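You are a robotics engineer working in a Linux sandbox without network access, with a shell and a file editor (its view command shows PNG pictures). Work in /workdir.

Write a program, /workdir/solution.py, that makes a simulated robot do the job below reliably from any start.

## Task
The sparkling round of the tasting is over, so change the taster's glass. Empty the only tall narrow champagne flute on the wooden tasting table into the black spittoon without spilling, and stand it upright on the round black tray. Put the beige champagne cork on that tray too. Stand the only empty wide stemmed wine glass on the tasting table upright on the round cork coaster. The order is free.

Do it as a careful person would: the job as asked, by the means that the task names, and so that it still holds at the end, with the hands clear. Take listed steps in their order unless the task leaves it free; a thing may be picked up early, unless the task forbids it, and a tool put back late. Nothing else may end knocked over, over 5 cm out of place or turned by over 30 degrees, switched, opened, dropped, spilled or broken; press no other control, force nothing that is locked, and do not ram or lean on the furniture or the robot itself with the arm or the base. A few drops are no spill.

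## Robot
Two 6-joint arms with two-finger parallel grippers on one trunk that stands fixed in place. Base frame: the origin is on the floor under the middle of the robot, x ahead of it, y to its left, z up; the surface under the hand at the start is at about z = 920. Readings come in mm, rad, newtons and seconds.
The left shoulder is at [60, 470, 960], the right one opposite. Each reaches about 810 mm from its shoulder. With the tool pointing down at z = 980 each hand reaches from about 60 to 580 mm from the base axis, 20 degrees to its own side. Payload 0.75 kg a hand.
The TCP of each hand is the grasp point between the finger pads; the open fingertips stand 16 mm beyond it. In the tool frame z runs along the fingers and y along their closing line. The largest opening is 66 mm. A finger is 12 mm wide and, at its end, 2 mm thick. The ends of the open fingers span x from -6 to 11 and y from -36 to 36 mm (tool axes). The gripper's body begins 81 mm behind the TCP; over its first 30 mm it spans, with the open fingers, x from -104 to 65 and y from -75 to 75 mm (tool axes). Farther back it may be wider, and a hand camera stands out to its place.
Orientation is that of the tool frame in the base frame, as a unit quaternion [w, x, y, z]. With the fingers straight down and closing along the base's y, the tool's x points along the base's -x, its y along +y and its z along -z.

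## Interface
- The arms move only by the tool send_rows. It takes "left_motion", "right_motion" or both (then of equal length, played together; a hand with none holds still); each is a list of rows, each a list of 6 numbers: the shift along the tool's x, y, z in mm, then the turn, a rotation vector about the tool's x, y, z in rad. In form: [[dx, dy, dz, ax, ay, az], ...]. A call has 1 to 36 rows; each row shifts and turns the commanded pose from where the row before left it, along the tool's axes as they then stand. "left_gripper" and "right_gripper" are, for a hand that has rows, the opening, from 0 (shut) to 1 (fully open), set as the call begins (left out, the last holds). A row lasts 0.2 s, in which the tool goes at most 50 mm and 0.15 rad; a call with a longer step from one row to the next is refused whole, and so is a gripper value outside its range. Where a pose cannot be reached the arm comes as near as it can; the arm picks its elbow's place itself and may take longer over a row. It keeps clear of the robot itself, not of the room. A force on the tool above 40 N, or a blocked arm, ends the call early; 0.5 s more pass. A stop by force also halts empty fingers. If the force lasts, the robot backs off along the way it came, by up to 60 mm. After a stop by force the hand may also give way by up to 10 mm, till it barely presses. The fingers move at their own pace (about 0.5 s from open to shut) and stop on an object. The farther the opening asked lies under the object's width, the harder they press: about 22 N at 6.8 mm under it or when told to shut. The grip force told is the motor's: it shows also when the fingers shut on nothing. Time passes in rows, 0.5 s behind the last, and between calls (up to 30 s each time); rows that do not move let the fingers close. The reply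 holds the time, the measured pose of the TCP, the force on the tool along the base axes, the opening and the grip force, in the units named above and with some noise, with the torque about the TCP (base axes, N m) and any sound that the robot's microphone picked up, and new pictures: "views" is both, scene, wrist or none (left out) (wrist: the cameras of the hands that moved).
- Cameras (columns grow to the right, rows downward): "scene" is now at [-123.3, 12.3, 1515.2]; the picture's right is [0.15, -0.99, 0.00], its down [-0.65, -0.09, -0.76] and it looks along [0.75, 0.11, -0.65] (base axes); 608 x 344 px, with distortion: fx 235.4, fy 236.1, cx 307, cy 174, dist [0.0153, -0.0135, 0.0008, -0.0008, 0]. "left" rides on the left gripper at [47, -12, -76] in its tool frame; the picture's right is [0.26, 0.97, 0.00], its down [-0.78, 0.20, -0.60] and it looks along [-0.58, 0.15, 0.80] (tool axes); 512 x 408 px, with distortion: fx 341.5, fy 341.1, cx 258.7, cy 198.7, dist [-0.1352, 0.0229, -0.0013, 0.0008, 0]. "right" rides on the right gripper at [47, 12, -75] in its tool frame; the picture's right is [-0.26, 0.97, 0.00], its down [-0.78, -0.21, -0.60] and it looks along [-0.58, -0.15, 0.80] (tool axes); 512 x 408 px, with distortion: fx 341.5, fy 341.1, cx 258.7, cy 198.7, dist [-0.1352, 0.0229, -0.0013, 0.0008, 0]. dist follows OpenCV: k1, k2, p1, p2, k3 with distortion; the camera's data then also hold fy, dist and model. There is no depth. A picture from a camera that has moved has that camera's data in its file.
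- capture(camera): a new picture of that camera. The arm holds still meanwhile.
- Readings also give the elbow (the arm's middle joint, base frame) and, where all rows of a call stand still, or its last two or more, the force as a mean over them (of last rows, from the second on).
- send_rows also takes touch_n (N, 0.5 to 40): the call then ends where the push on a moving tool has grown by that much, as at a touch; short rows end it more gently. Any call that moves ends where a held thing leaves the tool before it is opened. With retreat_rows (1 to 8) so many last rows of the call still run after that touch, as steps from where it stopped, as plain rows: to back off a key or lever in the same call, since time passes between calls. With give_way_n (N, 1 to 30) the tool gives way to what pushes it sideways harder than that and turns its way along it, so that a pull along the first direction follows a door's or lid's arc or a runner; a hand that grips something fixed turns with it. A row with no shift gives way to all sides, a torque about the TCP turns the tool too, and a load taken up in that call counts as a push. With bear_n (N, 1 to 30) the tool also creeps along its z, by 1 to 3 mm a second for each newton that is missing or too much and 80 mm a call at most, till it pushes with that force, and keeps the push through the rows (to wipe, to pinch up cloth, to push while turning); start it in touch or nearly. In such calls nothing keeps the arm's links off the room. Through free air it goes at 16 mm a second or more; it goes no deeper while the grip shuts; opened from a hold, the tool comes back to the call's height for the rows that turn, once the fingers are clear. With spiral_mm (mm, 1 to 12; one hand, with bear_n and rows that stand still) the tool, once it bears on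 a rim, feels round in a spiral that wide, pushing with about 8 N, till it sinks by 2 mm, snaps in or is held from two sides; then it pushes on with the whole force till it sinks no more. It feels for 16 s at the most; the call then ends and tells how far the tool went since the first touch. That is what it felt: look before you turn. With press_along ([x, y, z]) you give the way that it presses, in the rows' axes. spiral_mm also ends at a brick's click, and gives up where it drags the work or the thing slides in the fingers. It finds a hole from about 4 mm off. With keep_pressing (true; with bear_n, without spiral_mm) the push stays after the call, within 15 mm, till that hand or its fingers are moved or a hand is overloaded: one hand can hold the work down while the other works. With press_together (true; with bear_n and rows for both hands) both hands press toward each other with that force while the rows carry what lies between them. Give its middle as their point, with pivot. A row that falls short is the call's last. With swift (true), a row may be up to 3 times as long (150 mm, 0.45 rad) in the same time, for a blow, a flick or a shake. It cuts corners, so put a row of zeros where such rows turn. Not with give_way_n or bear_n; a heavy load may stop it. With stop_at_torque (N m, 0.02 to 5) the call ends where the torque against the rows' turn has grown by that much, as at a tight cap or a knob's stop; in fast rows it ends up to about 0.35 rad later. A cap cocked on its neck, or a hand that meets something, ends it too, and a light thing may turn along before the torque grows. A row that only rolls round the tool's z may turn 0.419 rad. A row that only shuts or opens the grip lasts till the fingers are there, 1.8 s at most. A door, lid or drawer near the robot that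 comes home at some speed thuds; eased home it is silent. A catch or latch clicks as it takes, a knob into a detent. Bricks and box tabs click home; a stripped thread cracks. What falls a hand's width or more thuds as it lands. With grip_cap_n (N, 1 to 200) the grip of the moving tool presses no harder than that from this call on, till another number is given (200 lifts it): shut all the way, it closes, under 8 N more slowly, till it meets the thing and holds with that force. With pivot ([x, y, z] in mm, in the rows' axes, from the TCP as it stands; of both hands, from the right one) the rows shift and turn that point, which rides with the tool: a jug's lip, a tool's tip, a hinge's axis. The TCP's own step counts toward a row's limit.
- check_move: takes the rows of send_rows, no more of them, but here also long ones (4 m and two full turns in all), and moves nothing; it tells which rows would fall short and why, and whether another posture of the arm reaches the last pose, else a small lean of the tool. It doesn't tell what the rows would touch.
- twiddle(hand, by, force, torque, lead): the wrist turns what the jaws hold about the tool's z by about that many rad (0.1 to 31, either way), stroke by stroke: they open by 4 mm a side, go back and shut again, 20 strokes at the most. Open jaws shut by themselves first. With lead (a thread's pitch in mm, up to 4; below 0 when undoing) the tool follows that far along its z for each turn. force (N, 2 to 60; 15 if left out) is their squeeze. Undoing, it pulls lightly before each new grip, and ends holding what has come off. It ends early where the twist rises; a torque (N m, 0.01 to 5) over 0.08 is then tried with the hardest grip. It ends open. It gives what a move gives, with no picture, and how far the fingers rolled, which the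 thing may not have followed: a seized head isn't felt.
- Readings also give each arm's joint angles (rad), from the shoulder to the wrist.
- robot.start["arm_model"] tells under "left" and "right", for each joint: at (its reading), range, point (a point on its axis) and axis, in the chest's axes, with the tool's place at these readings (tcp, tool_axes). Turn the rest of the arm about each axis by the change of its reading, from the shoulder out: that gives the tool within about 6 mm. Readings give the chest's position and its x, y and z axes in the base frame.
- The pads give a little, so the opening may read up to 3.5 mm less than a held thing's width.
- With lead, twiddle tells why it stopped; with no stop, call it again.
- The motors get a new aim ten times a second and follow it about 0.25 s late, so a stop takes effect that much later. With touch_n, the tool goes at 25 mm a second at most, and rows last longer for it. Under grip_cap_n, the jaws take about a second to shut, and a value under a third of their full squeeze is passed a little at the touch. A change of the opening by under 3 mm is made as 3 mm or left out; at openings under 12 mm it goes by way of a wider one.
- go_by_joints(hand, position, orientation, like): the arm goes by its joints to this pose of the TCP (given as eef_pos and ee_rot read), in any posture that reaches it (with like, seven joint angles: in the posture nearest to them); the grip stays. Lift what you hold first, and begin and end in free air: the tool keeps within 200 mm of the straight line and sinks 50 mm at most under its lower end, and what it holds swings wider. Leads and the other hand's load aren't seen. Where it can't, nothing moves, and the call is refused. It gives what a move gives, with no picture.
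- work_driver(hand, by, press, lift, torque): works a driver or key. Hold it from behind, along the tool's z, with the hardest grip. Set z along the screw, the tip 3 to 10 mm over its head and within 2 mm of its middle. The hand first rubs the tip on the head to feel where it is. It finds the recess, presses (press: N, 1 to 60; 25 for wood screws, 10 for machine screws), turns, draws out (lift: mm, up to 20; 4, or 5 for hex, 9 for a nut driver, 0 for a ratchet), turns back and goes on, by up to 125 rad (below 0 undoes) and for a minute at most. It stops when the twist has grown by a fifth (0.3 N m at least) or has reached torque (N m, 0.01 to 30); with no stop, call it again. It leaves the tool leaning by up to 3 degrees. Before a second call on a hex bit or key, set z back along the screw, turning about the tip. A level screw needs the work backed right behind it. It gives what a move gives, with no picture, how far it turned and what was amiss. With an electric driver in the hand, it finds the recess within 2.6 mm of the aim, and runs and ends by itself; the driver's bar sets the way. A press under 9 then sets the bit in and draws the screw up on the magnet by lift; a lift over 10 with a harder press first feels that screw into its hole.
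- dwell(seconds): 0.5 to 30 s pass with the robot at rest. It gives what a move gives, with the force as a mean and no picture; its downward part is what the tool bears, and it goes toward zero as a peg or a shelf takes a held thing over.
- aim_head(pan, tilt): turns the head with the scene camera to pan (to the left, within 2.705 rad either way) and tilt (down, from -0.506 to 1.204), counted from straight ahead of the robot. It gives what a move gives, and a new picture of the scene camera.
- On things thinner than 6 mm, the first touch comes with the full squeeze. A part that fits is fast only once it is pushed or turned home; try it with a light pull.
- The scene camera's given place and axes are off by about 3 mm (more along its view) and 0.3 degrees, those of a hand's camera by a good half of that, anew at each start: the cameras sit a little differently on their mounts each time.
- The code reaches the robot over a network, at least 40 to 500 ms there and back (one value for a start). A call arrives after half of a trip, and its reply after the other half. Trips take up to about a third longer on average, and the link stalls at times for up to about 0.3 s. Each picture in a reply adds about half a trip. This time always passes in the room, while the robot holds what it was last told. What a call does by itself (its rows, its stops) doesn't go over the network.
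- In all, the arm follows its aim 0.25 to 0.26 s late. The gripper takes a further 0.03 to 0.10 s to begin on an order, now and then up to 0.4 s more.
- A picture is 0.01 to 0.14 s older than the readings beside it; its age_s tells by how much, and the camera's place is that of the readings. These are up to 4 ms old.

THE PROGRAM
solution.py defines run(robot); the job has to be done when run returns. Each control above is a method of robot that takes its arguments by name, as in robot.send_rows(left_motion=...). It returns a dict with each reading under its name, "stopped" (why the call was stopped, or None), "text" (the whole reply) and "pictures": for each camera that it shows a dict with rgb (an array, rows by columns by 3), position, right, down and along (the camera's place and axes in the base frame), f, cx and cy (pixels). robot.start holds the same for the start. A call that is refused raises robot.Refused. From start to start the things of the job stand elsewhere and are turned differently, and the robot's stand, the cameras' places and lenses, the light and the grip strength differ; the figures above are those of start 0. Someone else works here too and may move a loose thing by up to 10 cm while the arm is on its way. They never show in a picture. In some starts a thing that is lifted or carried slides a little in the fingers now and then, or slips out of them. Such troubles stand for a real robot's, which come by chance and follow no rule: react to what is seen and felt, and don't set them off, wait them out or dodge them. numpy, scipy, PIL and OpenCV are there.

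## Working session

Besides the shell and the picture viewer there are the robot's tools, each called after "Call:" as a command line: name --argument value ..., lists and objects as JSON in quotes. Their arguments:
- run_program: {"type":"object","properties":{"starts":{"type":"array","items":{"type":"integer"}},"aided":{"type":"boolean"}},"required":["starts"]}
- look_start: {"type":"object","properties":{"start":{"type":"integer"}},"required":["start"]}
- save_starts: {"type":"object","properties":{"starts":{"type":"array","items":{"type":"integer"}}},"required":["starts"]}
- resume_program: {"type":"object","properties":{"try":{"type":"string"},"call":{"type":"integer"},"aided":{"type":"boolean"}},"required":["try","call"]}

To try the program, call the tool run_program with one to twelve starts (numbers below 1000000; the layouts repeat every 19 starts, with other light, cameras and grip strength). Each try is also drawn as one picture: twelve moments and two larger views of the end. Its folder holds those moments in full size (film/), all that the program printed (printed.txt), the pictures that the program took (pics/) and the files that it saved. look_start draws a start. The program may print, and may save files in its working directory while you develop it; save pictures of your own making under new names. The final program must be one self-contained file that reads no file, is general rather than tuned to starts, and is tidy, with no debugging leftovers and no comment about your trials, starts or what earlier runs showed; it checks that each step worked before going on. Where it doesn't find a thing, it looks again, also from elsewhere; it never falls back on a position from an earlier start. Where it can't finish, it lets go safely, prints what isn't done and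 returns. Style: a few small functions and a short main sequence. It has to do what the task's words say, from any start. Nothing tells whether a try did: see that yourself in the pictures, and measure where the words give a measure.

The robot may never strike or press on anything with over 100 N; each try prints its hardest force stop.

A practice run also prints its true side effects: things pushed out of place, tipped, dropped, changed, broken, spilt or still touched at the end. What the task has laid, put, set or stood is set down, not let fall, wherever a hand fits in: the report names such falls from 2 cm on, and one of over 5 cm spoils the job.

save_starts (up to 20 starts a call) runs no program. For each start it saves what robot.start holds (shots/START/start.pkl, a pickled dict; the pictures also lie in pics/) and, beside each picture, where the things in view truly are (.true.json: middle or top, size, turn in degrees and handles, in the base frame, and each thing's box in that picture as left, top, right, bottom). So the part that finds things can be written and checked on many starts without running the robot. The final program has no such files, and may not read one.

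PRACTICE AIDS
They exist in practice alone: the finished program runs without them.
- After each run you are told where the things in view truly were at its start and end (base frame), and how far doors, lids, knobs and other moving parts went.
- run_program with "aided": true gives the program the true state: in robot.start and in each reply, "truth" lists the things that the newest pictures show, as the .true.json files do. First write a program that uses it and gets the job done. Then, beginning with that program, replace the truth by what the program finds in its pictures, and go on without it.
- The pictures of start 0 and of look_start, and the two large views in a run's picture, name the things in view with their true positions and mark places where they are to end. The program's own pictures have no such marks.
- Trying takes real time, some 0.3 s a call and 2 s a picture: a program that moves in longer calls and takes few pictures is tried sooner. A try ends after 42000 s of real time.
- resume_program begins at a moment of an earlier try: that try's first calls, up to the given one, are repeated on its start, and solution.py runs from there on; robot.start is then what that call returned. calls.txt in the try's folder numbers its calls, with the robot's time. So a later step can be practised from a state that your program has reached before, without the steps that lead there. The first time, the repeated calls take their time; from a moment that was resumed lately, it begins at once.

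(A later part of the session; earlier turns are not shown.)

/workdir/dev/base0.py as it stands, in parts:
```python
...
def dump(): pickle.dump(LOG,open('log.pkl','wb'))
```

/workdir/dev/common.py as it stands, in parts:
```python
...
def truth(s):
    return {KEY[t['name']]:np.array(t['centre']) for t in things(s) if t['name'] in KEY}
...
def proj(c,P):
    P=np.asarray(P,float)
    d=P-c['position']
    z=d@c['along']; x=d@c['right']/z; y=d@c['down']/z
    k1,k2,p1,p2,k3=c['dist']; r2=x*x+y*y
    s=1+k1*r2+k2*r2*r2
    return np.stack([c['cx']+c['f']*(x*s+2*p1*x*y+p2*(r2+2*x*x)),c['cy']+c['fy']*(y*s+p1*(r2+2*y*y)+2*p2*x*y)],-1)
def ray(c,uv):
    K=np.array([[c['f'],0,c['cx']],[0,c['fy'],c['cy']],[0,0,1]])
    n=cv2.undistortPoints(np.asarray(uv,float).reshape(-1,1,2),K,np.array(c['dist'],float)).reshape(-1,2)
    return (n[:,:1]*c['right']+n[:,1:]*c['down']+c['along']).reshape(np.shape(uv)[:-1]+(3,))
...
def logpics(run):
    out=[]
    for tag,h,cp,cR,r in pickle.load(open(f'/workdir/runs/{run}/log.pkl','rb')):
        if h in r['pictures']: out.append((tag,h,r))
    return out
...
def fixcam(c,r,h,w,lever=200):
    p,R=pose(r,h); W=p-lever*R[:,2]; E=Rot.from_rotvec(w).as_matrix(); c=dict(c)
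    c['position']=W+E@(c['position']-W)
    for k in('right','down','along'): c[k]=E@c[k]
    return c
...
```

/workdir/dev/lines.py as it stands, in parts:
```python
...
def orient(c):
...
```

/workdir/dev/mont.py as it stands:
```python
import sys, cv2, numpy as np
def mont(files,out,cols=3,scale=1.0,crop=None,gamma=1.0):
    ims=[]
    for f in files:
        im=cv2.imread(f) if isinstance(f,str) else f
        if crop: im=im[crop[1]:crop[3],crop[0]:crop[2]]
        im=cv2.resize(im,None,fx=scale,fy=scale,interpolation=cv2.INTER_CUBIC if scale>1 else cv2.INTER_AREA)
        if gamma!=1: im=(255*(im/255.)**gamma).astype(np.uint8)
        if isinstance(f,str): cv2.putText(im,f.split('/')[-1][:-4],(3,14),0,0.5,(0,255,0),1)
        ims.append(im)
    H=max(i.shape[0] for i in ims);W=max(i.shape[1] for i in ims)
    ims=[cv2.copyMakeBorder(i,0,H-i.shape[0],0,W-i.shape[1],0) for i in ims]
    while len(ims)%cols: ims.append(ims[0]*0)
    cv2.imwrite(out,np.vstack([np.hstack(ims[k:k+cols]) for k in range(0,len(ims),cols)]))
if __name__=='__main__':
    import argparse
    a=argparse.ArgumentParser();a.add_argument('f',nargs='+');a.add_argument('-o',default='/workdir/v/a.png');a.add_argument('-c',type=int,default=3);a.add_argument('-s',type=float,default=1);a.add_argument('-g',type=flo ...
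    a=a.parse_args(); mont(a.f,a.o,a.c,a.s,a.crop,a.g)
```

```bash
cd /workdir; r=$(ls -d runs/* | tail -1); cut -c1-170 $r/printed.txt | sed -n 1,34p; python3 dev/mont.py $(ls $r/pics/*_right.png | tail -n +2 | head -12) -c 4 -s 0.85 -g 0.7
```

```text
go left 2.0 cmd [ 300.3  469.8 1278.6] err [ 3.5 -0.1 -7. ] [0.1 1.5 0. ] q [0.003, -0.527, 0.0, 1.415, -0.002, 1.669, 0.002] F [2.4, -1.7, -4.7] M [0.04, 0.37, 0.05] w 6
go right 4.2 cmd [ 300.7 -470.  1278.7] err [ 2.2  0.2 -5.9] [-0.1  1.3  0.1] q [0.003, -0.529, 0.0, 1.414, -0.002, 1.67, 0.0] F [0.6, -3.6, -5.6] M [-0.04, 0.34, 0.02] w
go left 8.5 cmd [ 450.   60. 1350.] err [ 0.6  0.9 -6. ] [1.1 0.2 0.3] q [0.824, 0.07, 0.0, 1.189, -0.133, 0.332, 0.115] F [-10.6, 10.0, -10.0] M [0.32, 0.24, 0.1] w 66.0
go right 12.4 cmd [ 260. -100. 1340.] err [-0.3 -0.2 -2.1] [-1.  -0.4 -0.7] q [1.105, -0.026, 0.0, 0.838, -0.061, 1.471, 0.04] F [-4.6, -11.3, -19.3] M [-0.01, -0.12, -0.
go right 13.8 cmd [ 220.  -60. 1340.] err [-1.8  2.3 -2.1] [-0.7 -0.3  0.1] q [1.358, 0.04, 0.0, 0.792, -0.349, 1.45, 0.309] F [-1.7, -9.1, -9.3] M [-0.25, 0.2, 0.01] w 6
go left 17.0 cmd [ 450.   60. 1350.] err [-0.9 -2.1 -3.6] [ 0.7 -0.1  0.1] q [0.831, 0.075, 0.0, 1.178, -0.148, 0.33, -1.438] F [-5.2, 5.6, -6.3] M [-0.19, -0.31, -0.02] 
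go right 18.0 cmd [ 220.  -60. 1340.] err [-2.2  2.9 -1.9] [-0.7 -0.4 -0.1] q [1.361, 0.04, 0.0, 0.792, -0.354, 1.449, 0.311] F [-0.3, -5.6, -3.9] M [-0.26, 0.18, 0.04] w
go left 21.1 cmd [ 450.   60. 1350.] err [-1.3 -2.2 -2.7] [ 1.1 -0.4  0.1] q [0.831, 0.077, 0.0, 1.175, -0.141, 0.333, 0.115] F [-6.7, 5.0, -5.1] M [0.04, -0.07, 0.05] w 
go left 24.0 cmd [ 450.   60. 1350.] err [-0.3 -1.5 -2. ] [ 0.7 -0.2  0.3] q [0.831, 0.077, 0.0, 1.173, -0.157, 0.328, 1.709] F [0.1, 0.8, 3.8] M [0.24, 0.34, 0.03] w 66.
go right 25.0 cmd [ 220.  -60. 1340.] err [-2.3  3.6 -2. ] [-0.7 -0.5  0.1] q [1.363, 0.042, 0.0, 0.792, -0.354, 1.447, 0.311] F [0.3, -5.1, -3.1] M [-0.15, 0.12, 0.03] w
go left 27.9 cmd [ 450.   60. 1350.] err [-1.  -2.7 -4.4] [0.5 0.2 0. ] q [0.831, 0.077, 0.0, 1.178, -0.143, 0.328, 0.131] F [2.7, -4.3, 8.0] M [0.31, 0.22, 0.12] w 0.0 2
go right 29.0 cmd [ 220.  -60. 1340.] err [-2.3  3.9 -2.1] [-0.8 -0.5  0. ] q [1.363, 0.042, 0.0, 0.792, -0.354, 1.447, 0.311] F [-0.7, -3.9, -2.6] M [-0.11, 0.07, 0.01] 
go right 30.7 cmd [ 250.  -10. 1340.] err [-2.5  4.3 -3.2] [-0.8 -0.4 -0.1] q [1.176, 0.356, 0.0, 0.297, 0.028, 1.576, -0.037] F [-1.2, -0.6, 2.1] M [-0.25, 0.06, -0.08] 
go left 32.1 cmd [ 450.   60. 1350.] err [-0.7 -3.1 -6.3] [0.9 0.2 0. ] q [0.831, 0.079, 0.0, 1.182, -0.141, 0.328, 0.127] F [1.5, -1.2, 2.4] M [-0.07, -0.04, -0.01] w 65
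go right 36.6 cmd [ 300. -470. 1280.] err [0.3 3.  1.6] [-0.  -0.3  0.1] q [0.023, -0.536, 0.0, 1.393, -0.012, 1.669, 0.014] F [5.0, 1.8, 10.3] M [-0.05, -0.15, -0.08] w 
go left 40.9 cmd [ 300.  470. 1280.] err [ 3.5 -3.  -0.8] [ 0.3  0.6 -0.1] q [0.026, -0.522, 0.0, 1.388, -0.017, 1.677, 0.016] F [1.2, -1.1, -9.4] M [0.05, -0.31, 0.1] w 
go left 43.2 cmd [ 450.  470. 1280.] err [-3.4  0.5  4.3] [ 0.2 -0.  -0.3] q [-0.005, -0.534, 0.0, 1.868, 0.021, 0.414, -0.024] F [-1.3, -0.1, 6.2] M [-0.01, 0.36, 0.0] w
go left 45.4 cmd [ 430.  470. 1340.] err [-2.6 -0.5  3.9] [-0.1  0.  -0.1] q [0.003, -0.422, 0.0, 2.178, 0.003, -0.969, -0.002] F [-3.4, -0.2, 3.2] M [-0.01, 0.28, 0.01] 
go left 47.6 cmd [ 450.  470. 1280.] err [-1.5 -0.4 -0.1] [ 0.1 -0.3 -0.2] q [-0.002, -0.532, 0.0, 1.885, 0.01, 0.389, -0.016] F [-8.2, -1.5, -9.7] M [0.02, -0.36, 0.02] 
go left 48.6 cmd [ 450.  470. 1280.] err [-1.8  1.  -0.1] [0.  0.1 0.1] q [0.031, -0.531, 0.0, 1.88, -0.168, 0.405, 0.166] F [-4.3, 2.1, -3.8] M [-0.09, 0.08, -0.01] w 65
go left 50.0 cmd [ 430.  470. 1340.] err [ 20.1   2.4 -48.2] [-1.8 41.5  0.2] q [0.028, -0.553, 0.0, 2.012, -0.913, 0.084, 0.909] F [11.6, -0.9, 7.5] M [-0.05, 0.25, 0.3]
go left 51.1 cmd [ 450.  470. 1280.] err [-0.1  0.7 10.8] [  0.9 -13.1   0.1] q [0.037, -0.555, 0.0, 2.014, -0.901, 0.094, 0.885] F [10.1, -1.3, 5.1] M [0.09, 0.09, 0.12]
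go left 52.0 cmd [ 450.  470. 1280.] err [-1.4  0.4 10.1] [  0.2 -12.9  -0.3] q [0.082, -0.555, 0.0, 2.014, -1.206, 0.173, 1.206] F [5.7, 2.0, 0.1] M [-0.05, -0.15, -0.28
go left 54.4 cmd [ 430.  470. 1340.] err [-19.1  -2.7   7.3] [  0.3 -13.2  -0.2] q [0.056, -0.33, 0.0, 2.19, -3.053, 1.311, 3.007] F [-11.3, -1.2, -2.1] M [-0.09, 0.26, 0
go left 56.9 cmd [ 450.  470. 1280.] err [-0.7 -1.   6.4] [  0.8 -12.9   0.3] q [0.101, -0.553, 0.0, 2.023, -1.325, 0.199, 1.316] F [-1.1, -0.5, -4.3] M [0.02, 0.05, 0.35
joints left 61.3 cmd [ 450.  470. 1280.] err [ 0.2  0.5 -4.7] [-0.2  0.4  0. ] q [0.419, -0.375, 0.0, 1.777, 1.906, -1.002, -1.901] F [-5.1, 4.2, -5.2] M [0.11, -0.21, -0
REFUSED left [450, 470, 1280] [-0.422 -0.376  0.     1.766 -1.902 -1.005  1.904] it found no way there; nothing moved
joints left 63.1 cmd [ 400.  200. 1280.] err [ 1.   2.2 -6.1] [0.6 0.7 0.6] q [1.012, -0.257, 0.0, 1.672, 1.941, -0.911, -1.936] F [-6.2, 9.3, -8.7] M [0.1, -0.07, 0.11] 
joints left 66.9 cmd [ 300.  470. 1280.] err [ 6.4 -1.5 -8.7] [-0.   1.6 -0.4] q [0.005, -0.52, 0.0, 1.412, 0.002, 1.667, -0.003] F [2.8, -1.1, -6.6] M [-0.05, -0.36, -0.
REFUSED left [450, 60, 1350] [ 0.824  0.073  0.     1.175 -0.121  0.325  0.115] it found no way there; nothing moved
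joints left 68.0 cmd [ 300.  470. 1280.] err [ 6.1 -1.  -8.2] [-0.   1.5 -0.4] q [0.002, -0.52, 0.0, 1.41, 0.002, 1.667, -0.003] F [3.5, -1.0, -6.2] M [-0.08, -0.37, -0.0
go right 70.1 cmd [ 255. -464. 1144.] err [-1.  -2.7  5.7] [-0.1 -1.3 -0.3] q [0.019, -0.508, 0.0, 1.744, -0.002, 1.885, -0.009] F [0.4, 0.2, 4.9] M [-0.07, -0.3, -0.07] 
go right 71.2 cmd [ 255. -464. 1094.] err [ 0.8 -2.3 -1.9] [-0.1  0.6 -0. ] q [0.019, -0.525, 0.0, 1.955, -0.002, 1.724, -0.01] F [9.9, -0.4, 7.7] M [-0.09, 0.32, 0.01] w
fix right 72.1 cmd [ 254.2 -461.7 1095.9] err [ 0.9 -2.3 -4.7] [-0.1  0.6 -0. ] q [0.031, -0.527, 0.0, 1.958, -0.002, 1.723, 0.0] F [5.2, -2.1, -2.1] M [-0.04, -0.36, 0.0
```

View /workdir/v/a.png

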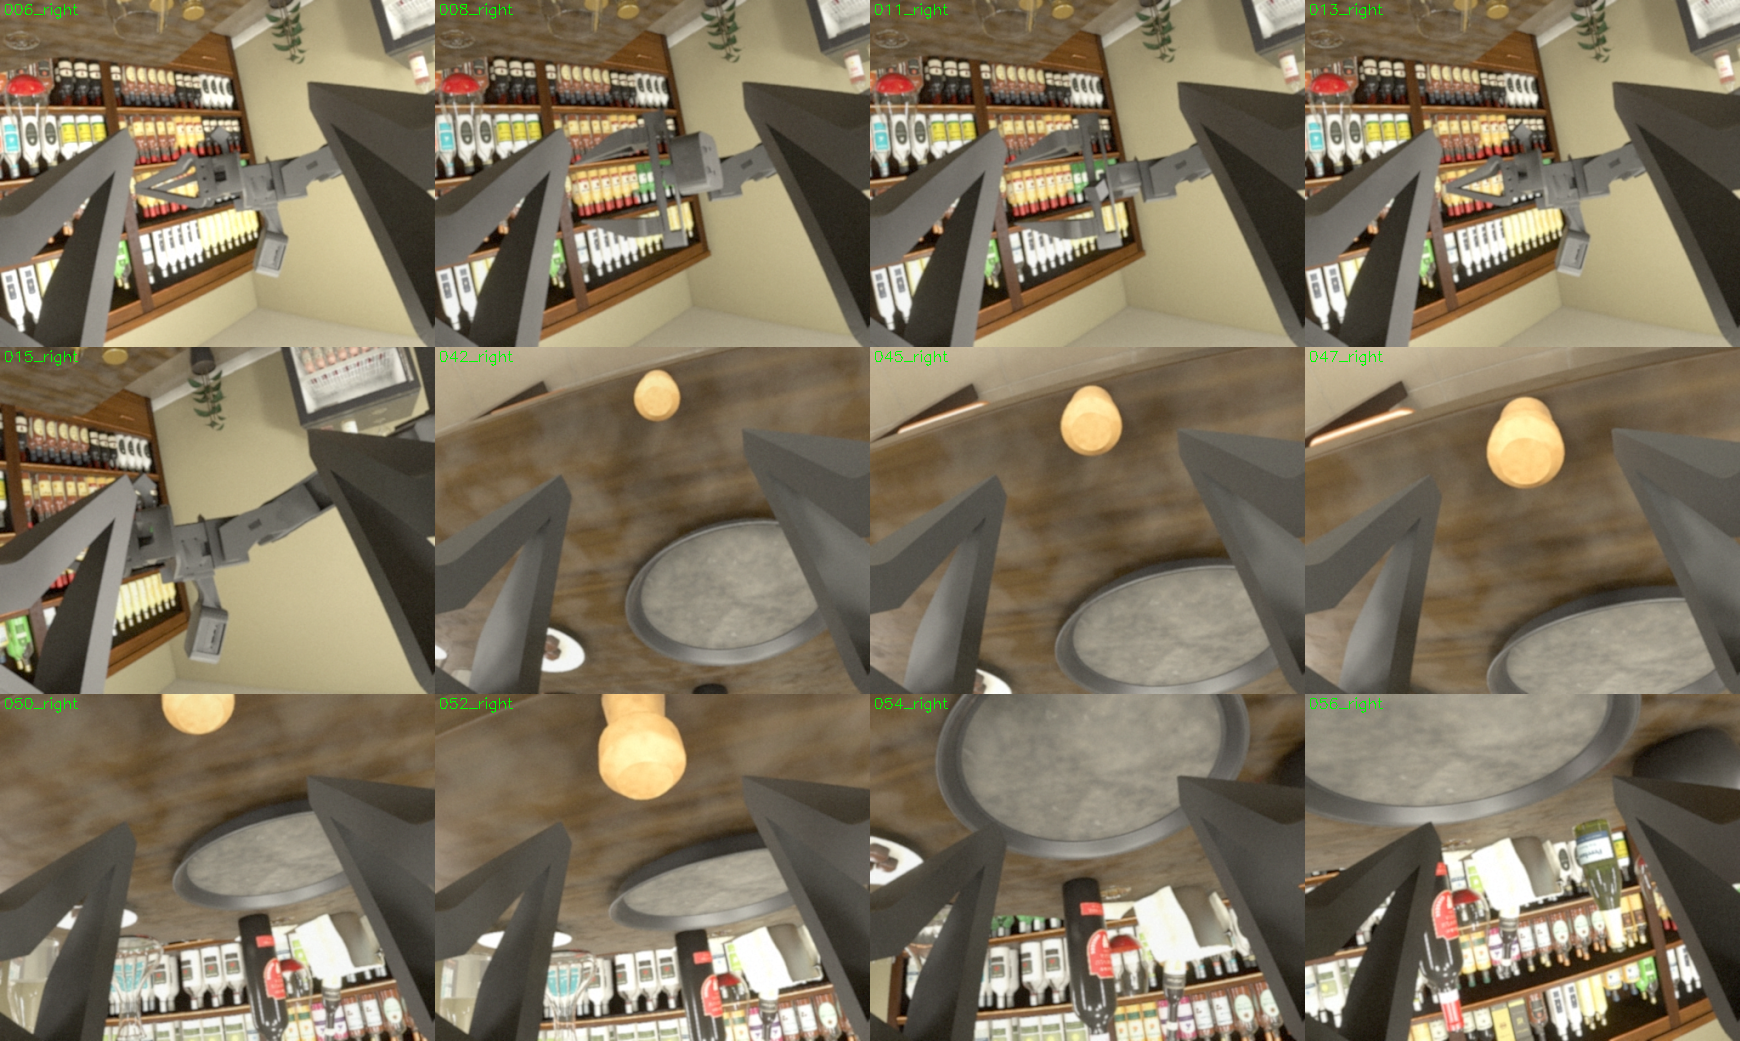

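```bash
cd /workdir; cat > dev/fit.py <<'E'
from common import *
from scipy.interpolate import PchipInterpolator
from scipy.ndimage import map_coordinates
PROF={
'glass':[(0,37),(2,37),(5,14),(12,5),(25,3.8),(70,3.8),(84,4.8),(90,9),(97,20),(108,30),(125,39.5),(145,42.5),(175,39.5),(212,31)],
'flute':[(0,34),(2,34),(5,13),(12,5),(25,3.8),(60,3.8),(74,4.8),(80,8),(88,13),(100,20),(120,26.5),(150,29),(185,27),(217,23)],
'spit':[(0,50),(20,61),(55,70),(90,62),(122,47),(145,54),(167,68)],
}
def contour(prof,cam,base,zs,rings=(),n=24):
    """base (N,3); upright solid. returns uv (N,M,2), unit normals"""
    f=PchipInterpolator(*np.array(prof,float).T)
    r,s=f(zs),f(zs,1)
    d=cam['position']-base; rho=np.hypot(d[:,0],d[:,1])[:,None]; ph=np.arctan2(d[:,1],d[:,0])[:,None]
    cs=(r-s*(zs-d[:,2:]))/rho
    ok=np.abs(cs)<1; a=np.arccos(cs.clip(-1,1))
    a=np.c_[ph+a,ph-a];r,s,z,ok=np.r_[r,r],np.r_[s,s],np.r_[zs,zs],np.c_[ok,ok]
    P=np.stack([r*np.cos(a),r*np.sin(a),z+0*a],-1)+base[:,None]
    T=np.cross(np.stack([np.cos(a),np.sin(a),-s+0*a],-1),P-cam['position'])
    for z in rings:
        a=np.linspace(0,2*np.pi,n,endpoint=False)+ph
        P=np.concatenate([P,np.stack([f(z)*np.cos(a),f(z)*np.sin(a),z+0*a],-1)+base[:,None]],1)
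        T=np.concatenate([T,np.stack([-np.sin(a),np.cos(a),0*a],-1)],1); ok=np.c_[ok,a*0==0]
    uv=proj(cam,P); t=proj(cam,P+T/np.linalg.norm(T,axis=-1,keepdims=True)*.1)-uv
    t/=np.linalg.norm(t,axis=-1,keepdims=True)+1e-12
    return uv,t,ok
def tensor(c,sig=1.0,eps=1.5,pre=0.6):
    im=(255*(c['rgb']/255.)**.7).astype(np.float32)
    im=cv2.GaussianBlur(im,(0,0),pre)
    gx,gy=cv2.Scharr(im,-1,1,0)/32,cv2.Scharr(im,-1,0,1)/32
    J=cv2.GaussianBlur(np.stack([(gx*gx).mean(2),(gy*gy).mean(2),(gx*gy).mean(2)],-1),(0,0),sig)
    tr=J[...,0]+J[...,1]+eps**2
    return np.stack([(J[...,1]-J[...,0])/tr,-2*J[...,2]/tr],-1)
def sample(m,uv):
    uv=uv.astype(np.float32)
    return cv2.remap(m,uv[...,0],uv[...,1],cv2.INTER_LINEAR)
def score(m,uv,t,ok):
    v=sample(m,uv)
    s=v[...,0]*(t[...,0]**2-t[...,1]**2)+v[...,1]*2*t[...,0]*t[...,1]
    return (np.maximum(s,0)**3*ok)
def grid(c,span,step):
    ax=[np.arange(-s,s+1e-6,step) if s else np.zeros(1) for s in span]
    return np.asarray(c,float)+np.stack(np.meshgrid(*ax,indexing='ij'),-1).reshape(-1,3)
def search(c,m,prof,base,zs,rings,span=(18,18,18)):
    b=np.array(base,float)
    for sp,st in((span,3),((3,3,3),1),((1,1,1),.33)):
        G=grid(b,sp,st); sc=score(m,*contour(prof,c,G,zs,rings)).mean(1); b=G[sc.argmax()]
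    return b,sc.max()
E
cat > /tmp/o.py <<'E'
import sys; sys.path.insert(0,'/workdir/dev')
from fit import *
from lines import orient
from mont import mont
data=[]
for s in (9,18):
  T=truth(s)
  for tag,h,r in logpics(f'003_start{s}'):
    c=r['pictures'][h]; w,sd,_=orient(c); c=fixcam(c,r,h,w)
    name='glass' if h=='left' else 'flute'; top=PROF[name][-1][0]
    m=tensor(c); b0=np.r_[T[name][:2],920]
    b,sc=search(c,m,PROF[name],b0,np.arange(20,top,3.),[top])
    print(s,h,'w',np.degrees(w),'off',b-b0,round(sc,2))
    data.append((name,c,m,b))
pickle.dump(data,open('/tmp/prof.pkl','wb'))
for name in('glass','flute'):
    D=[d for d in data if d[0]==name]; prof=np.array(PROF[name],float); top=prof[-1,0]
    zs=np.arange(20,top,1.)
    acc=[]
    for dr in np.arange(-5,5.01,.25):
        p=prof+[0,dr]; S=0
        for _,c,m,b in D:
            s=score(m,*contour(p,c,b[None],zs))[0]; S=S+s[:len(zs)]+s[len(zs):]
        acc.append(S)
    acc=cv2.blur(np.array(acc),(3,3)); f=PchipInterpolator(*prof.T)
    print(name,[(int(z),round(float(f(z)+acc[:,i].argmax()*.25-5),1)) for i,z in enumerate(zs) if i%6==0])
    best=max((sum(score(m,*contour(np.r_[prof[:-1],[[top+dz,prof[-1,1]+dr]]],c,b[None],np.array([100.]),[top+dz]))[0,2:].sum() for _,c,m,b in D),dz,dr) for dz in np.arange(-4,4,.5) for dr in np.arange(-4,4,.5))
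    print('rim',best)
E
python3 /tmp/o.py
```

```text
9 left w [ 3.31 -2.44 -1.8 ] off [-5.34  2.32  2.99] 0.32
9 left w [ 3.22 -2.93 -1.68] off [1.65 0.66 6.65] 0.31
9 left w [ 3.06 -2.86 -1.65] off [-4.01  2.99  2.32] 0.35
9 left w [ 3.55 -2.07 -2.21] off [ 1.   -4.35 -0.34] 0.29
9 left w [ 3.25 -2.35 -2.3 ] off [-1.68  3.33  4.99] 0.31
9 left w [ 3.24 -2.98 -1.88] off [-5.34  4.32  4.66] 0.31
9 left w [ 3.71 -2.07 -1.8 ] off [2.99 0.99 5.66] 0.31
9 left w [ 3.92 -3.   -1.92] off [-5.34 -0.01  8.33] 0.31
9 left w [ 3.75 -2.58 -1.79] off [-5.02  1.66  6.32] 0.3
9 left w [ 1.67 -2.77 -1.12] off [-1.01  4.99  0.66] 0.49
9 left w [ 2.46 -2.69 -2.  ] off [-4.01  2.66 -1.68] 0.46
9 left w [ 1.28 -2.79 -0.34] off [1.99 7.66 3.99] 0.46
9 left w [ 3.13 -2.52 -1.52] off [2.66 0.32 5.66] 0.32
9 right w [ 0.24  0.74 -0.57] off [17.98  7.65 10.65] 0.5
9 right w [ 0.02 -0.82 -0.33] off [ 8.66  2.66 12.66] 0.46
9 right w [ 0.09 -3.4  -0.17] off [ 2.98  0.32 19.32] 0.39
9 right w [-0.24  0.92  0.3 ] off [6.   4.33 4.66] 0.44
9 right w [-0.21  0.84 -0.59] off [7.99 2.99 1.66] 0.41
9 right w [-0.31  0.85  0.16] off [8.66 6.66 3.32] 0.4
9 right w [0.32 0.9  0.56] off [11.98  0.32  1.32] 0.49
9 right w [0.14 2.06 1.09] off [ 9.98  2.32 -0.68] 0.45
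9 right w [0.46 0.93 0.38] off [13.33 -0.01  1.66] 0.48
9 right w [-0.05  0.94 -0.71] off [3.32 5.98 4.65] 0.4
9 right w [-0.08  0.7  -1.12] off [2.66 1.33 7.33] 0.45
9 right w [-0.1   3.   -0.87] off [ 4.99  8.32 -0.35] 0.36
9 right w [-0.04  0.97  0.19] off [13.    9.33  6.99] 0.46
18 left w [ 1.25  0.89 -0.6 ] off [-12.01   5.99  -3.01] 0.42
18 left w [ 1.25  0.68 -0.47] off [-11.01   5.99  -2.01] 0.39
18 left w [ 1.18  0.02 -0.21] off [-9.34  6.32  3.66] 0.34
18 left w [ 1.37  1.02 -0.66] off [-8.34  2.99 -3.01] 0.35
18 left w [ 1.73  0.34 -0.73] off [-9.35  3.66  1.32] 0.31
18 left w [ 1.18  0.18 -0.09] off [-1.68  0.99  6.66] 0.32
18 left w [ 0.23  1.22 -1.64] off [-2.02  2.33  0.32] 0.28
18 left w [ 0.42 -2.12 -1.69] off [-12.67   1.99  10.99] 0.29
18 left w [ 0.21 -2.32 -1.69] off [-5.34  2.99 16.66] 0.29
18 left w [1.1  0.25 1.32] off [-4.68  8.99 -1.68] 0.35
18 left w [1.45 0.25 0.6 ] off [-7.68  6.66 -2.01] 0.33
18 left w [1.08 0.04 1.46] off [-1.01  4.99  2.32] 0.34
18 left w [ 1.25  0.63 -0.49] off [-11.34   5.99  -0.68] 0.39
18 right w [-1.49 -0.91  3.6 ] off [21.98  8.32 10.99] 0.43
18 right w [-1.83 -2.15  3.85] off [17.99  6.32 12.32] 0.37
18 right w [-1.84 -2.16  3.54] off [10.32 -2.68 10.99] 0.41
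18 right w [-1.88 -2.5   3.83] off [ 9.65 -2.68 11.99] 0.39
18 right w [-2.58 -1.12  2.12] off [11.66  2.99 -1.34] 0.38
18 right w [-2.   -1.97  3.3 ] off [ 5.66 -3.01  9.99] 0.38
18 right w [-0.3  -2.42  3.74] off [17.98 -2.68 10.66] 0.47
18 right w [-0.74 -1.87  4.11] off [18.98 -2.01  8.99] 0.46
18 right w [-0.3  -1.99  3.76] off [11.   -4.01 10.66] 0.47
18 right w [-2.44  0.07  2.83] off [ 6.32 -4.68  5.99] 0.45
18 right w [-2.73 -0.43  3.57] off [ 4.33 -3.    4.32] 0.47
18 right w [-2.87 -0.08  3.29] off [ 1.99 -5.01  5.99] 0.42
18 right w [-1.87 -2.17  3.8 ] off [17.66  7.66 13.99] 0.41
glass [(20, 4.5), (26, 3.1), (32, 4.1), (38, 3.8), (44, 3.8), (50, 3.8), (56, 3.8), (62, 4.1), (68, 4.1), (74, 4.1), (80, 4.6), (86, 6.6), (92, 12.7), (98, 21.4), (104, 26.9), (110, 31.9), (116, 35.4), (122, 38.0), (128, 39.7), (134, 41.2), (140, 42.3), (146, 42.5), (152, 42.3), (158, 41.7), (164, 41.0), (170, 40.4), (176, 39.4), (182, 38.4), (188, 37.5), (194, 35.9), (200, 34.6), (206, 33.3)]
rim (np.float64(108.36583991522755), np.float64(-0.5), np.float64(1.0))
flute [(20, 4.0), (26, 3.8), (32, 4.1), (38, 3.8), (44, 3.6), (50, 3.8), (56, 4.1), (62, 3.8), (68, 4.4), (74, 5.3), (80, 8.0), (86, 12.8), (92, 15.3), (98, 19.3), (104, 21.9), (110, 23.7), (116, 25.2), (122, 26.8), (128, 27.3), (134, 28.2), (140, 28.7), (146, 28.9), (152, 29.0), (158, 29.1), (164, 28.8), (170, 28.4), (176, 27.5), (182, 27.2), (188, 27.0), (194, 26.1), (200, 25.2), (206, 24.4), (212, 24.0)]
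rim (np.float64(56.435661261388205), np.float64(3.5), np.float64(1.0))
```

```bash
cd /workdir; cat > dev/ba.py <<'E'
from common import *
from lines import orient, segs
from scipy.optimize import least_squares
from scipy.sparse import lil_matrix
import itertools, sys
def axes(c): return np.column_stack([c['right'],c['down'],c['along']])
def ortho(M):
    u,s,v=np.linalg.svd(M);return u@v
def fingermask(c,h):
    m=np.full(c['rgb'].shape[:2],255,np.uint8); return m
def bundle(recs,verbose=True):
    cams=[]
    for tag,h,r in recs:
        c=r['pictures'][h]; w,sd,_=orient(c); cams.append((fixcam(c,r,h,w),w,h,r))
    sift=cv2.SIFT_create(2500,contrastThreshold=0.02); F=[]
    for c,*_ in cams:
        g=cv2.cvtColor(c['rgb'],cv2.COLOR_RGB2GRAY); g=(255*(g/255.)**.7).astype(np.uint8)
        k,d=sift.detectAndCompute(g,None); uv=np.array([x.pt for x in k]); rr=ray(c,uv); rr/=np.linalg.norm(rr,axis=1)[:,None]
        d=np.sqrt(d/d.sum(1,keepdims=True)); F.append((uv,d,rr))
    par={}
    def find(a):
        while par.setdefault(a,a)!=a: a=par[a]
        return a
    for i,j in itertools.combinations(range(len(cams)),2):
        S=F[i][1]@F[j][1].T; a=S.argmax(1); s=np.sort(S,1)[:,-2:]; ii=np.arange(len(a))
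        ok=(S.argmax(0)[a]==ii)&((1-s[:,1])<0.5*(1-s[:,0])); ii=ii[ok];a=a[ok]
        if len(ii)<15: continue
        ni=(F[i][2][ii]@axes(cams[i][0]));nj=(F[j][2][a]@axes(cams[j][0]))
        E,m=cv2.findEssentialMat(ni[:,:2]/ni[:,2:],nj[:,:2]/nj[:,2:],np.eye(3),cv2.USAC_MAGSAC,.999,1/340)
        if m is None or m.sum()<15: continue
        for x,y in zip(ii[m[:,0]>0],a[m[:,0]>0]): par[find((i,x))]=find((j,y))
    tracks={}
    for k in par: tracks.setdefault(find(k),[]).append(k)
    P=[];obs=[]
    for t in tracks.values():
        if len(t)<3 or len({i for i,_ in t})<len(t): continue
        A=0;b=0
        for i,k in t:
            M=np.eye(3)-np.outer(F[i][2][k],F[i][2][k]);A=A+M;b=b+M@cams[i][0]['position']
        c0=cams[t[0][0]][0]['position']; r0=F[t[0][0]][2][t[0][1]]
        ds=1/np.linspace(1/3500,1/100,200)
        e=sum(np.arccos((((c0+ds[:,None]*r0-cams[i][0]['position'])/np.linalg.norm(c0+ds[:,None]*r0-cams[i][0]['position'],axis=1)[:,None])@F[i][2][k]).clip(-1,1))**2 for i,k in t)/len(t)
        if e.min()>0.04**2: continue
        for i,k in t:
            v=F[i][2][k]@axes(cams[i][0]); obs.append((i,len(P),*(v[:2]/v[2])))
        P.append(c0+ds[e.argmin()]*r0)
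    P=np.array(P);obs=np.array(obs);ci,pi,xy=obs[:,0].astype(int),obs[:,1].astype(int),obs[:,2:]
    C=np.array([c['position'] for c,*_ in cams]);R=np.array([ortho(axes(c)) for c,*_ in cams]);C0,R0,P0=C.copy(),R.copy(),P.copy();n=len(cams)
    def skew(v): return np.cross(np.eye(3)[None],v[:,None])
    for it in range(40):
        d=P[pi]-C[ci];v=np.einsum('nij,ni->nj',R[ci],d);r=(v[:,:2]/v[:,2:]-xy)*340
        w=1/(1+(r**2).sum(1)/max(.5,8-it*.5)**2)**2*4*(v[:,2]>30)
        Jv=np.zeros((len(v),2,3));Jv[:,0,0]=Jv[:,1,1]=340/v[:,2];Jv[:,:,2]=-340*v[:,:2]/v[:,2:]**2
        Jp=Jv@R[ci].transpose(0,2,1);Jc=np.concatenate([-Jp,Jp@skew(d)],2)
        U=np.zeros((n,6,6));V=np.zeros((len(P),3,3));W=np.zeros((n,len(P),6,3));gc=np.zeros((n,6));gp=np.zeros((len(P),3))
        np.add.at(U,ci,np.einsum('n,nki,nkj->nij',w,Jc,Jc));np.add.at(V,pi,np.einsum('n,nki,nkj->nij',w,Jp,Jp));W[ci,pi]=np.einsum('n,nki,nkj->nij',w,Jc,Jp)
        np.add.at(gc,ci,np.einsum('n,nki,nk->ni',w,Jc,r));np.add.at(gp,pi,np.einsum('n,nki,nk->ni',w,Jp,r))
        e=np.c_[C-C0,Rot.from_matrix(R@R0.transpose(0,2,1)).as_rotvec()]; pw=1/np.array([5,5,5,.004,.008,.004])**2; pw=pw/(1+e**2*pw/4)
        U+=pw[:,:,None]*np.eye(6);gc+=pw*e;V+=np.eye(3)/200**2
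        Vi=np.linalg.inv(V);Y=np.einsum('cpij,pjk->cpik',W,Vi)
        Yf=Y.transpose(0,2,1,3).reshape(n*6,-1);Wf=W.transpose(0,2,1,3).reshape(n*6,-1)
        S=-Yf@Wf.T
        for i in range(n):S[6*i:6*i+6,6*i:6*i+6]+=U[i]
        dc=-np.linalg.solve(S,gc.ravel()-Yf@gp.ravel());dp=-np.einsum('pij,pj->pi',Vi,gp+(Wf.T@dc).reshape(-1,3))
        dc=dc.reshape(n,6);C+=dc[:,:3];R=Rot.from_rotvec(dc[:,3:]).as_matrix()@R;P+=dp
    sd=np.sqrt(np.diag(np.linalg.inv(S))).reshape(n,6)
    out=[]
    for i,(c,w0,h,r0) in enumerate(cams):
        c2=dict(c,position=C[i],right=R[i][:,0],down=R[i][:,1],along=R[i][:,2]); raw=r0['pictures'][h]
        wt=Rot.from_matrix(R[i]@ortho(axes(raw)).T).as_rotvec(); dt=C[i]-fixcam(raw,r0,h,wt)['position']
        if verbose: print(h,np.array(r0[h+'_joint angles'])[[0,1,3,4,5,6]],'w',np.degrees(wt),'line-ba',np.degrees(w0-wt),'dW',dt.round(1),'n',(w[ci==i]>1).sum(),'rms',np.median(np.linalg.norm(r[ci==i],axis=1)).round(2))
        out.append((h,r0,c2,wt,dt))
    return out
if __name__=='__main__':
    for run in sys.argv[1:]:
        pickle.dump(bundle(logpics(run)),open(f'/workdir/runs/{run}/ba.pkl','wb'))
E
cd dev; time python3 ba.py 003_start9 003_start18
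```

```text
left [ 0.8  -0.12  2.48  0.   -0.55 -0.01] w [ 3.25 -2.55 -1.68] line-ba [ 0.07  0.12 -0.13] dW [-0.4  1.3  0.2] n 215 rms 0.16
left [ 0.81  0.    2.33  0.02 -0.49 -0.02] w [ 3.24 -2.54 -1.77] line-ba [-0.02 -0.39  0.09] dW [-0.2  0.6  0.2] n 204 rms 0.18
left [ 0.81  0.09  2.22  0.01 -0.46 -0.01] w [ 3.22 -2.54 -1.77] line-ba [-0.16 -0.32  0.12] dW [ 0.8 -0.4  0.2] n 185 rms 0.16
left [ 0.8   0.17  2.14  0.01 -0.52 -0.01] w [ 3.28 -2.56 -1.63] line-ba [ 0.27  0.5  -0.58] dW [ 0.9 -0.8  0.3] n 134 rms 0.17
left [ 0.8  -0.18  2.05 -0.02  0.27  0.02] w [ 3.16 -2.48 -2.18] line-ba [ 0.09  0.13 -0.11] dW [-0.8 -1.1  0.9] n 70 rms 0.1
left [ 0.8  -0.1   2.3  -0.01 -0.27  0.  ] w [ 3.25 -2.56 -1.9 ] line-ba [-0.01 -0.41  0.03] dW [-0.6  0.3  0.5] n 151 rms 0.17
left [ 1.15  0.07  2.25  1.08 -0.8  -0.74] w [ 3.72 -2.23 -1.82] line-ba [-0.01  0.17  0.02] dW [-1.2 -0.2 -1.5] n 129 rms 0.15
left [ 1.05  0.2   2.1   0.97 -0.72 -0.69] w [ 3.78 -2.13 -1.78] line-ba [ 0.14 -0.86 -0.14] dW [-0.4 -1.  -1.2] n 104 rms 0.14
left [ 1.15  0.06  2.25  1.1  -0.78 -0.78] w [ 3.72 -2.23 -1.88] line-ba [ 0.03 -0.35  0.09] dW [-1.1 -0.2 -1.8] n 139 rms 0.17
left [ 0.4   0.11  2.18 -1.23 -0.89  0.82] w [ 2.07 -3.02 -1.35] line-ba [-0.4   0.26  0.23] dW [1.5 0.4 2. ] n 74 rms 0.17
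left [ 0.5   0.23  2.05 -1.14 -0.81  0.8 ] w [ 2.14 -3.1  -1.39] line-ba [ 0.32  0.41 -0.61] dW [ 2.3 -0.8  1.6] n 72 rms 0.11
left [ 0.37  0.06  2.19 -1.3  -0.89  0.91] w [ 2.05 -2.94 -1.36] line-ba [-0.77  0.16  1.03] dW [ 1.7 -0.   1.6] n 59 rms 0.17
left [ 0.8  -0.1   2.4  -0.   -0.48  0.  ] w [ 3.22 -2.64 -1.69] line-ba [-0.09  0.12  0.17] dW [-0.5  0.9 -0. ] n 193 rms 0.2
right [ 0.67 -0.53  2.83 -0.01 -0.5   0.01] w [-0.06  1.05 -0.1 ] line-ba [ 0.3  -0.31 -0.47] dW [-3.  -2.1  0.2] n 162 rms 0.15
right [ 0.67 -0.35  2.69 -0.02 -0.5   0.02] w [-0.1   1.07 -0.15] line-ba [ 0.11 -1.9  -0.18] dW [-1.  -0.3  0.6] n 140 rms 0.16
right [ 0.67 -0.24  2.59  0.   -0.5  -0.  ] w [-0.06  1.08 -0.07] line-ba [ 0.15 -4.49 -0.1 ] dW [0.5 1.3 0.9] n 105 rms 0.16
right [ 0.67 -0.13  2.54  0.01 -0.6  -0.01] w [-0.07  1.05 -0.08] line-ba [-0.18 -0.13  0.38] dW [1.3 1.6 0.7] n 80 rms 0.14
right [ 0.67 -0.57  2.37  0.01  0.33 -0.01] w [-0.1   0.76 -0.54] line-ba [-0.11  0.08 -0.06] dW [-1.1  1.4  3. ] n 93 rms 0.12
right [ 0.67 -0.49  2.64 -0.02 -0.21  0.02] w [-0.1   0.99 -0.29] line-ba [-0.21 -0.14  0.45] dW [-1.5 -0.   1.1] n 126 rms 0.16
right [ 1.2  -0.24  2.59  1.21 -0.93 -0.75] w [0.43 0.39 0.62] line-ba [-0.11  0.51 -0.06] dW [ 1.3  2.6 -1.1] n 141 rms 0.13
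right [ 1.03 -0.09  2.49  1.01 -0.85 -0.63] w [0.51 0.56 0.82] line-ba [-0.37  1.5   0.27] dW [17.1 -1.1 -3.1] n 103 rms 0.14
right [ 1.2  -0.24  2.6   1.22 -0.93 -0.77] w [0.46 0.4  0.67] line-ba [-0.    0.52 -0.29] dW [ 0.5  2.5 -0.9] n 139 rms 0.13
right [ 0.07 -0.16  2.52 -1.35 -1.04  0.79] w [-0.17  1.11 -0.85] line-ba [ 0.13 -0.16  0.14] dW [ 1.4 -2.6  1. ] n 93 rms 0.14
right [ 0.25 -0.04  2.44 -1.17 -0.94  0.71] w [-0.3   1.13 -0.74] line-ba [ 0.22 -0.42 -0.37] dW [ 3.5 -0.   0.5] n 79 rms 0.14
right [ 0.03 -0.22  2.52 -1.41 -1.06  0.87] w [-0.11  1.05 -0.89] line-ba [0.01 1.95 0.02] dW [ 1.5 -2.6  0.4] n 84 rms 0.15
right [ 0.68 -0.48  2.75  0.01 -0.46 -0.01] w [-0.03  1.03 -0.1 ] line-ba [-0.01 -0.06  0.28] dW [-2.  -0.4  0.5] n 162 rms 0.13
left [ 0.77 -0.25  2.62 -0.02 -0.57  0.01] w [ 1.24  0.73 -0.41] line-ba [ 0.01  0.17 -0.2 ] dW [-1.2  0.8  0.6] n 154 rms 0.17
left [ 0.78 -0.12  2.47  0.02 -0.5  -0.01] w [ 1.21  0.74 -0.45] line-ba [ 0.04 -0.06 -0.02] dW [ 0.3 -0.3  0.6] n 163 rms 0.13
left [ 0.78 -0.03  2.36  0.02 -0.48 -0.01] w [ 1.23  0.74 -0.46] line-ba [-0.05 -0.72  0.25] dW [ 1.3 -0.8  0.5] n 140 rms 0.15
left [ 0.78  0.06  2.29  0.01 -0.55 -0.01] w [ 1.22  0.77 -0.52] line-ba [ 0.15  0.25 -0.14] dW [ 1.9 -1.1  0.6] n 107 rms 0.2
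left [ 0.77 -0.32  2.18  0.03  0.26 -0.04] w [ 1.31  0.43 -0.25] line-ba [ 0.42 -0.09 -0.48] dW [ 1.  -0.3  0.9] n 90 rms 0.15
left [ 0.78 -0.23  2.44  0.04 -0.28 -0.03] w [ 1.32  0.64 -0.31] line-ba [-0.14 -0.46  0.23] dW [ 0.1 -0.   0.9] n 136 rms 0.18
left [ 1.17 -0.04  2.38  1.09 -0.84 -0.72] w [ 0.13  0.71 -1.65] line-ba [0.1  0.5  0.02] dW [-0.3  0.2  0.7] n 102 rms 0.15
left [ 1.06  0.09  2.25  0.96 -0.78 -0.65] w [ 0.25  0.77 -1.61] line-ba [ 0.17 -2.89 -0.08] dW [ 2.8 -0.6  0.5] n 85 rms 0.11
left [ 1.18 -0.05  2.39  1.12 -0.84 -0.75] w [ 0.08  0.73 -1.66] line-ba [ 0.12 -3.05 -0.03] dW [-0.6  0.   0.5] n 101 rms 0.14
left [ 0.32  0.01  2.32 -1.25 -0.94  0.79] w [ 1.57 -0.09  0.78] line-ba [-0.47  0.34  0.54] dW [0.7 0.7 1.5] n 83 rms 0.16
left [ 0.44  0.13  2.2  -1.13 -0.85  0.74] w [ 1.55 -0.07  0.7 ] line-ba [-0.1   0.32 -0.1 ] dW [ 2.8 -1.2  0.9] n 69 rms 0.16
left [ 0.28 -0.04  2.33 -1.32 -0.95  0.87] w [ 1.53 -0.16  0.82] line-ba [-0.44  0.2   0.64] dW [0.2 1.8 1.5] n 74 rms 0.17
left [ 0.78 -0.23  2.54  0.01 -0.5  -0.  ] w [ 1.2   0.72 -0.41] line-ba [ 0.05 -0.09 -0.08] dW [-0.2  0.5  0.1] n 161 rms 0.15
right [ 0.73 -0.27  2.63 -0.02 -0.56  0.01] w [-1.7  -1.37  3.77] line-ba [ 0.21  0.45 -0.17] dW [ 1.6 -0.4 -0.2] n 292 rms 0.17
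right [ 0.74 -0.13  2.49  0.02 -0.52 -0.01] w [-1.67 -1.4   3.74] line-ba [-0.16 -0.75  0.11] dW [ 0.4 -0.3  0.5] n 296 rms 0.16
right [ 0.74 -0.04  2.38  0.01 -0.49 -0.01] w [-1.73 -1.42  3.66] line-ba [-0.11 -0.74 -0.12] dW [-0.7 -0.5  0.6] n 297 rms 0.15
right [ 0.74  0.05  2.31 -0.   -0.56 -0.  ] w [-1.73 -1.4   3.76] line-ba [-0.15 -1.1   0.07] dW [-1.3 -0.3  0.6] n 304 rms 0.13
right [ 0.73 -0.33  2.2   0.03  0.27 -0.03] w [-2.43 -2.09  1.86] line-ba [-0.15  0.96  0.27] dW [-0.6  0.5 -0.7] n 186 rms 0.13
right [ 0.74 -0.25  2.45  0.01 -0.28 -0.01] w [-1.97 -1.67  3.2 ] line-ba [-0.03 -0.3   0.09] dW [ 0.2 -0.2 -0. ] n 260 rms 0.16
right [ 1.14 -0.05  2.4   1.1  -0.84 -0.72] w [-0.41 -2.23  4.  ] line-ba [ 0.12 -0.19 -0.26] dW [-0.6 -1.4 -1. ] n 288 rms 0.13
right [ 1.02  0.08  2.27  0.98 -0.77 -0.66] w [-0.69 -2.09  3.98] line-ba [-0.05  0.22  0.13] dW [-2.7 -1.  -0.2] n 256 rms 0.13
right [ 1.15 -0.06  2.4   1.13 -0.84 -0.76] w [-0.38 -2.26  3.98] line-ba [ 0.09  0.27 -0.22] dW [-0.5 -1.4 -1.2] n 276 rms 0.13
right [ 0.27  0.    2.33 -1.25 -0.95  0.79] w [-2.85 -0.43  3.39] line-ba [ 0.41  0.5  -0.56] dW [1.6 1.9 1.7] n 213 rms 0.13
right [ 0.4   0.12  2.22 -1.13 -0.86  0.74] w [-2.69 -0.74  3.41] line-ba [-0.04  0.31  0.16] dW [0.5 1.2 1.7] n 178 rms 0.14
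right [ 0.24 -0.05  2.35 -1.32 -0.95  0.87] w [-2.95 -0.38  3.28] line-ba [0.07 0.3  0.01] dW [1.9 2.  1.1] n 178 rms 0.14
right [ 0.74 -0.24  2.55  0.01 -0.5  -0.01] w [-1.79 -1.49  3.61] line-ba [-0.09 -0.68  0.19] dW [ 1.  -0.5 -0.5] n 289 rms 0.16
real	0m17.914s
user	0m29.621s
sys	0m0.647s
```

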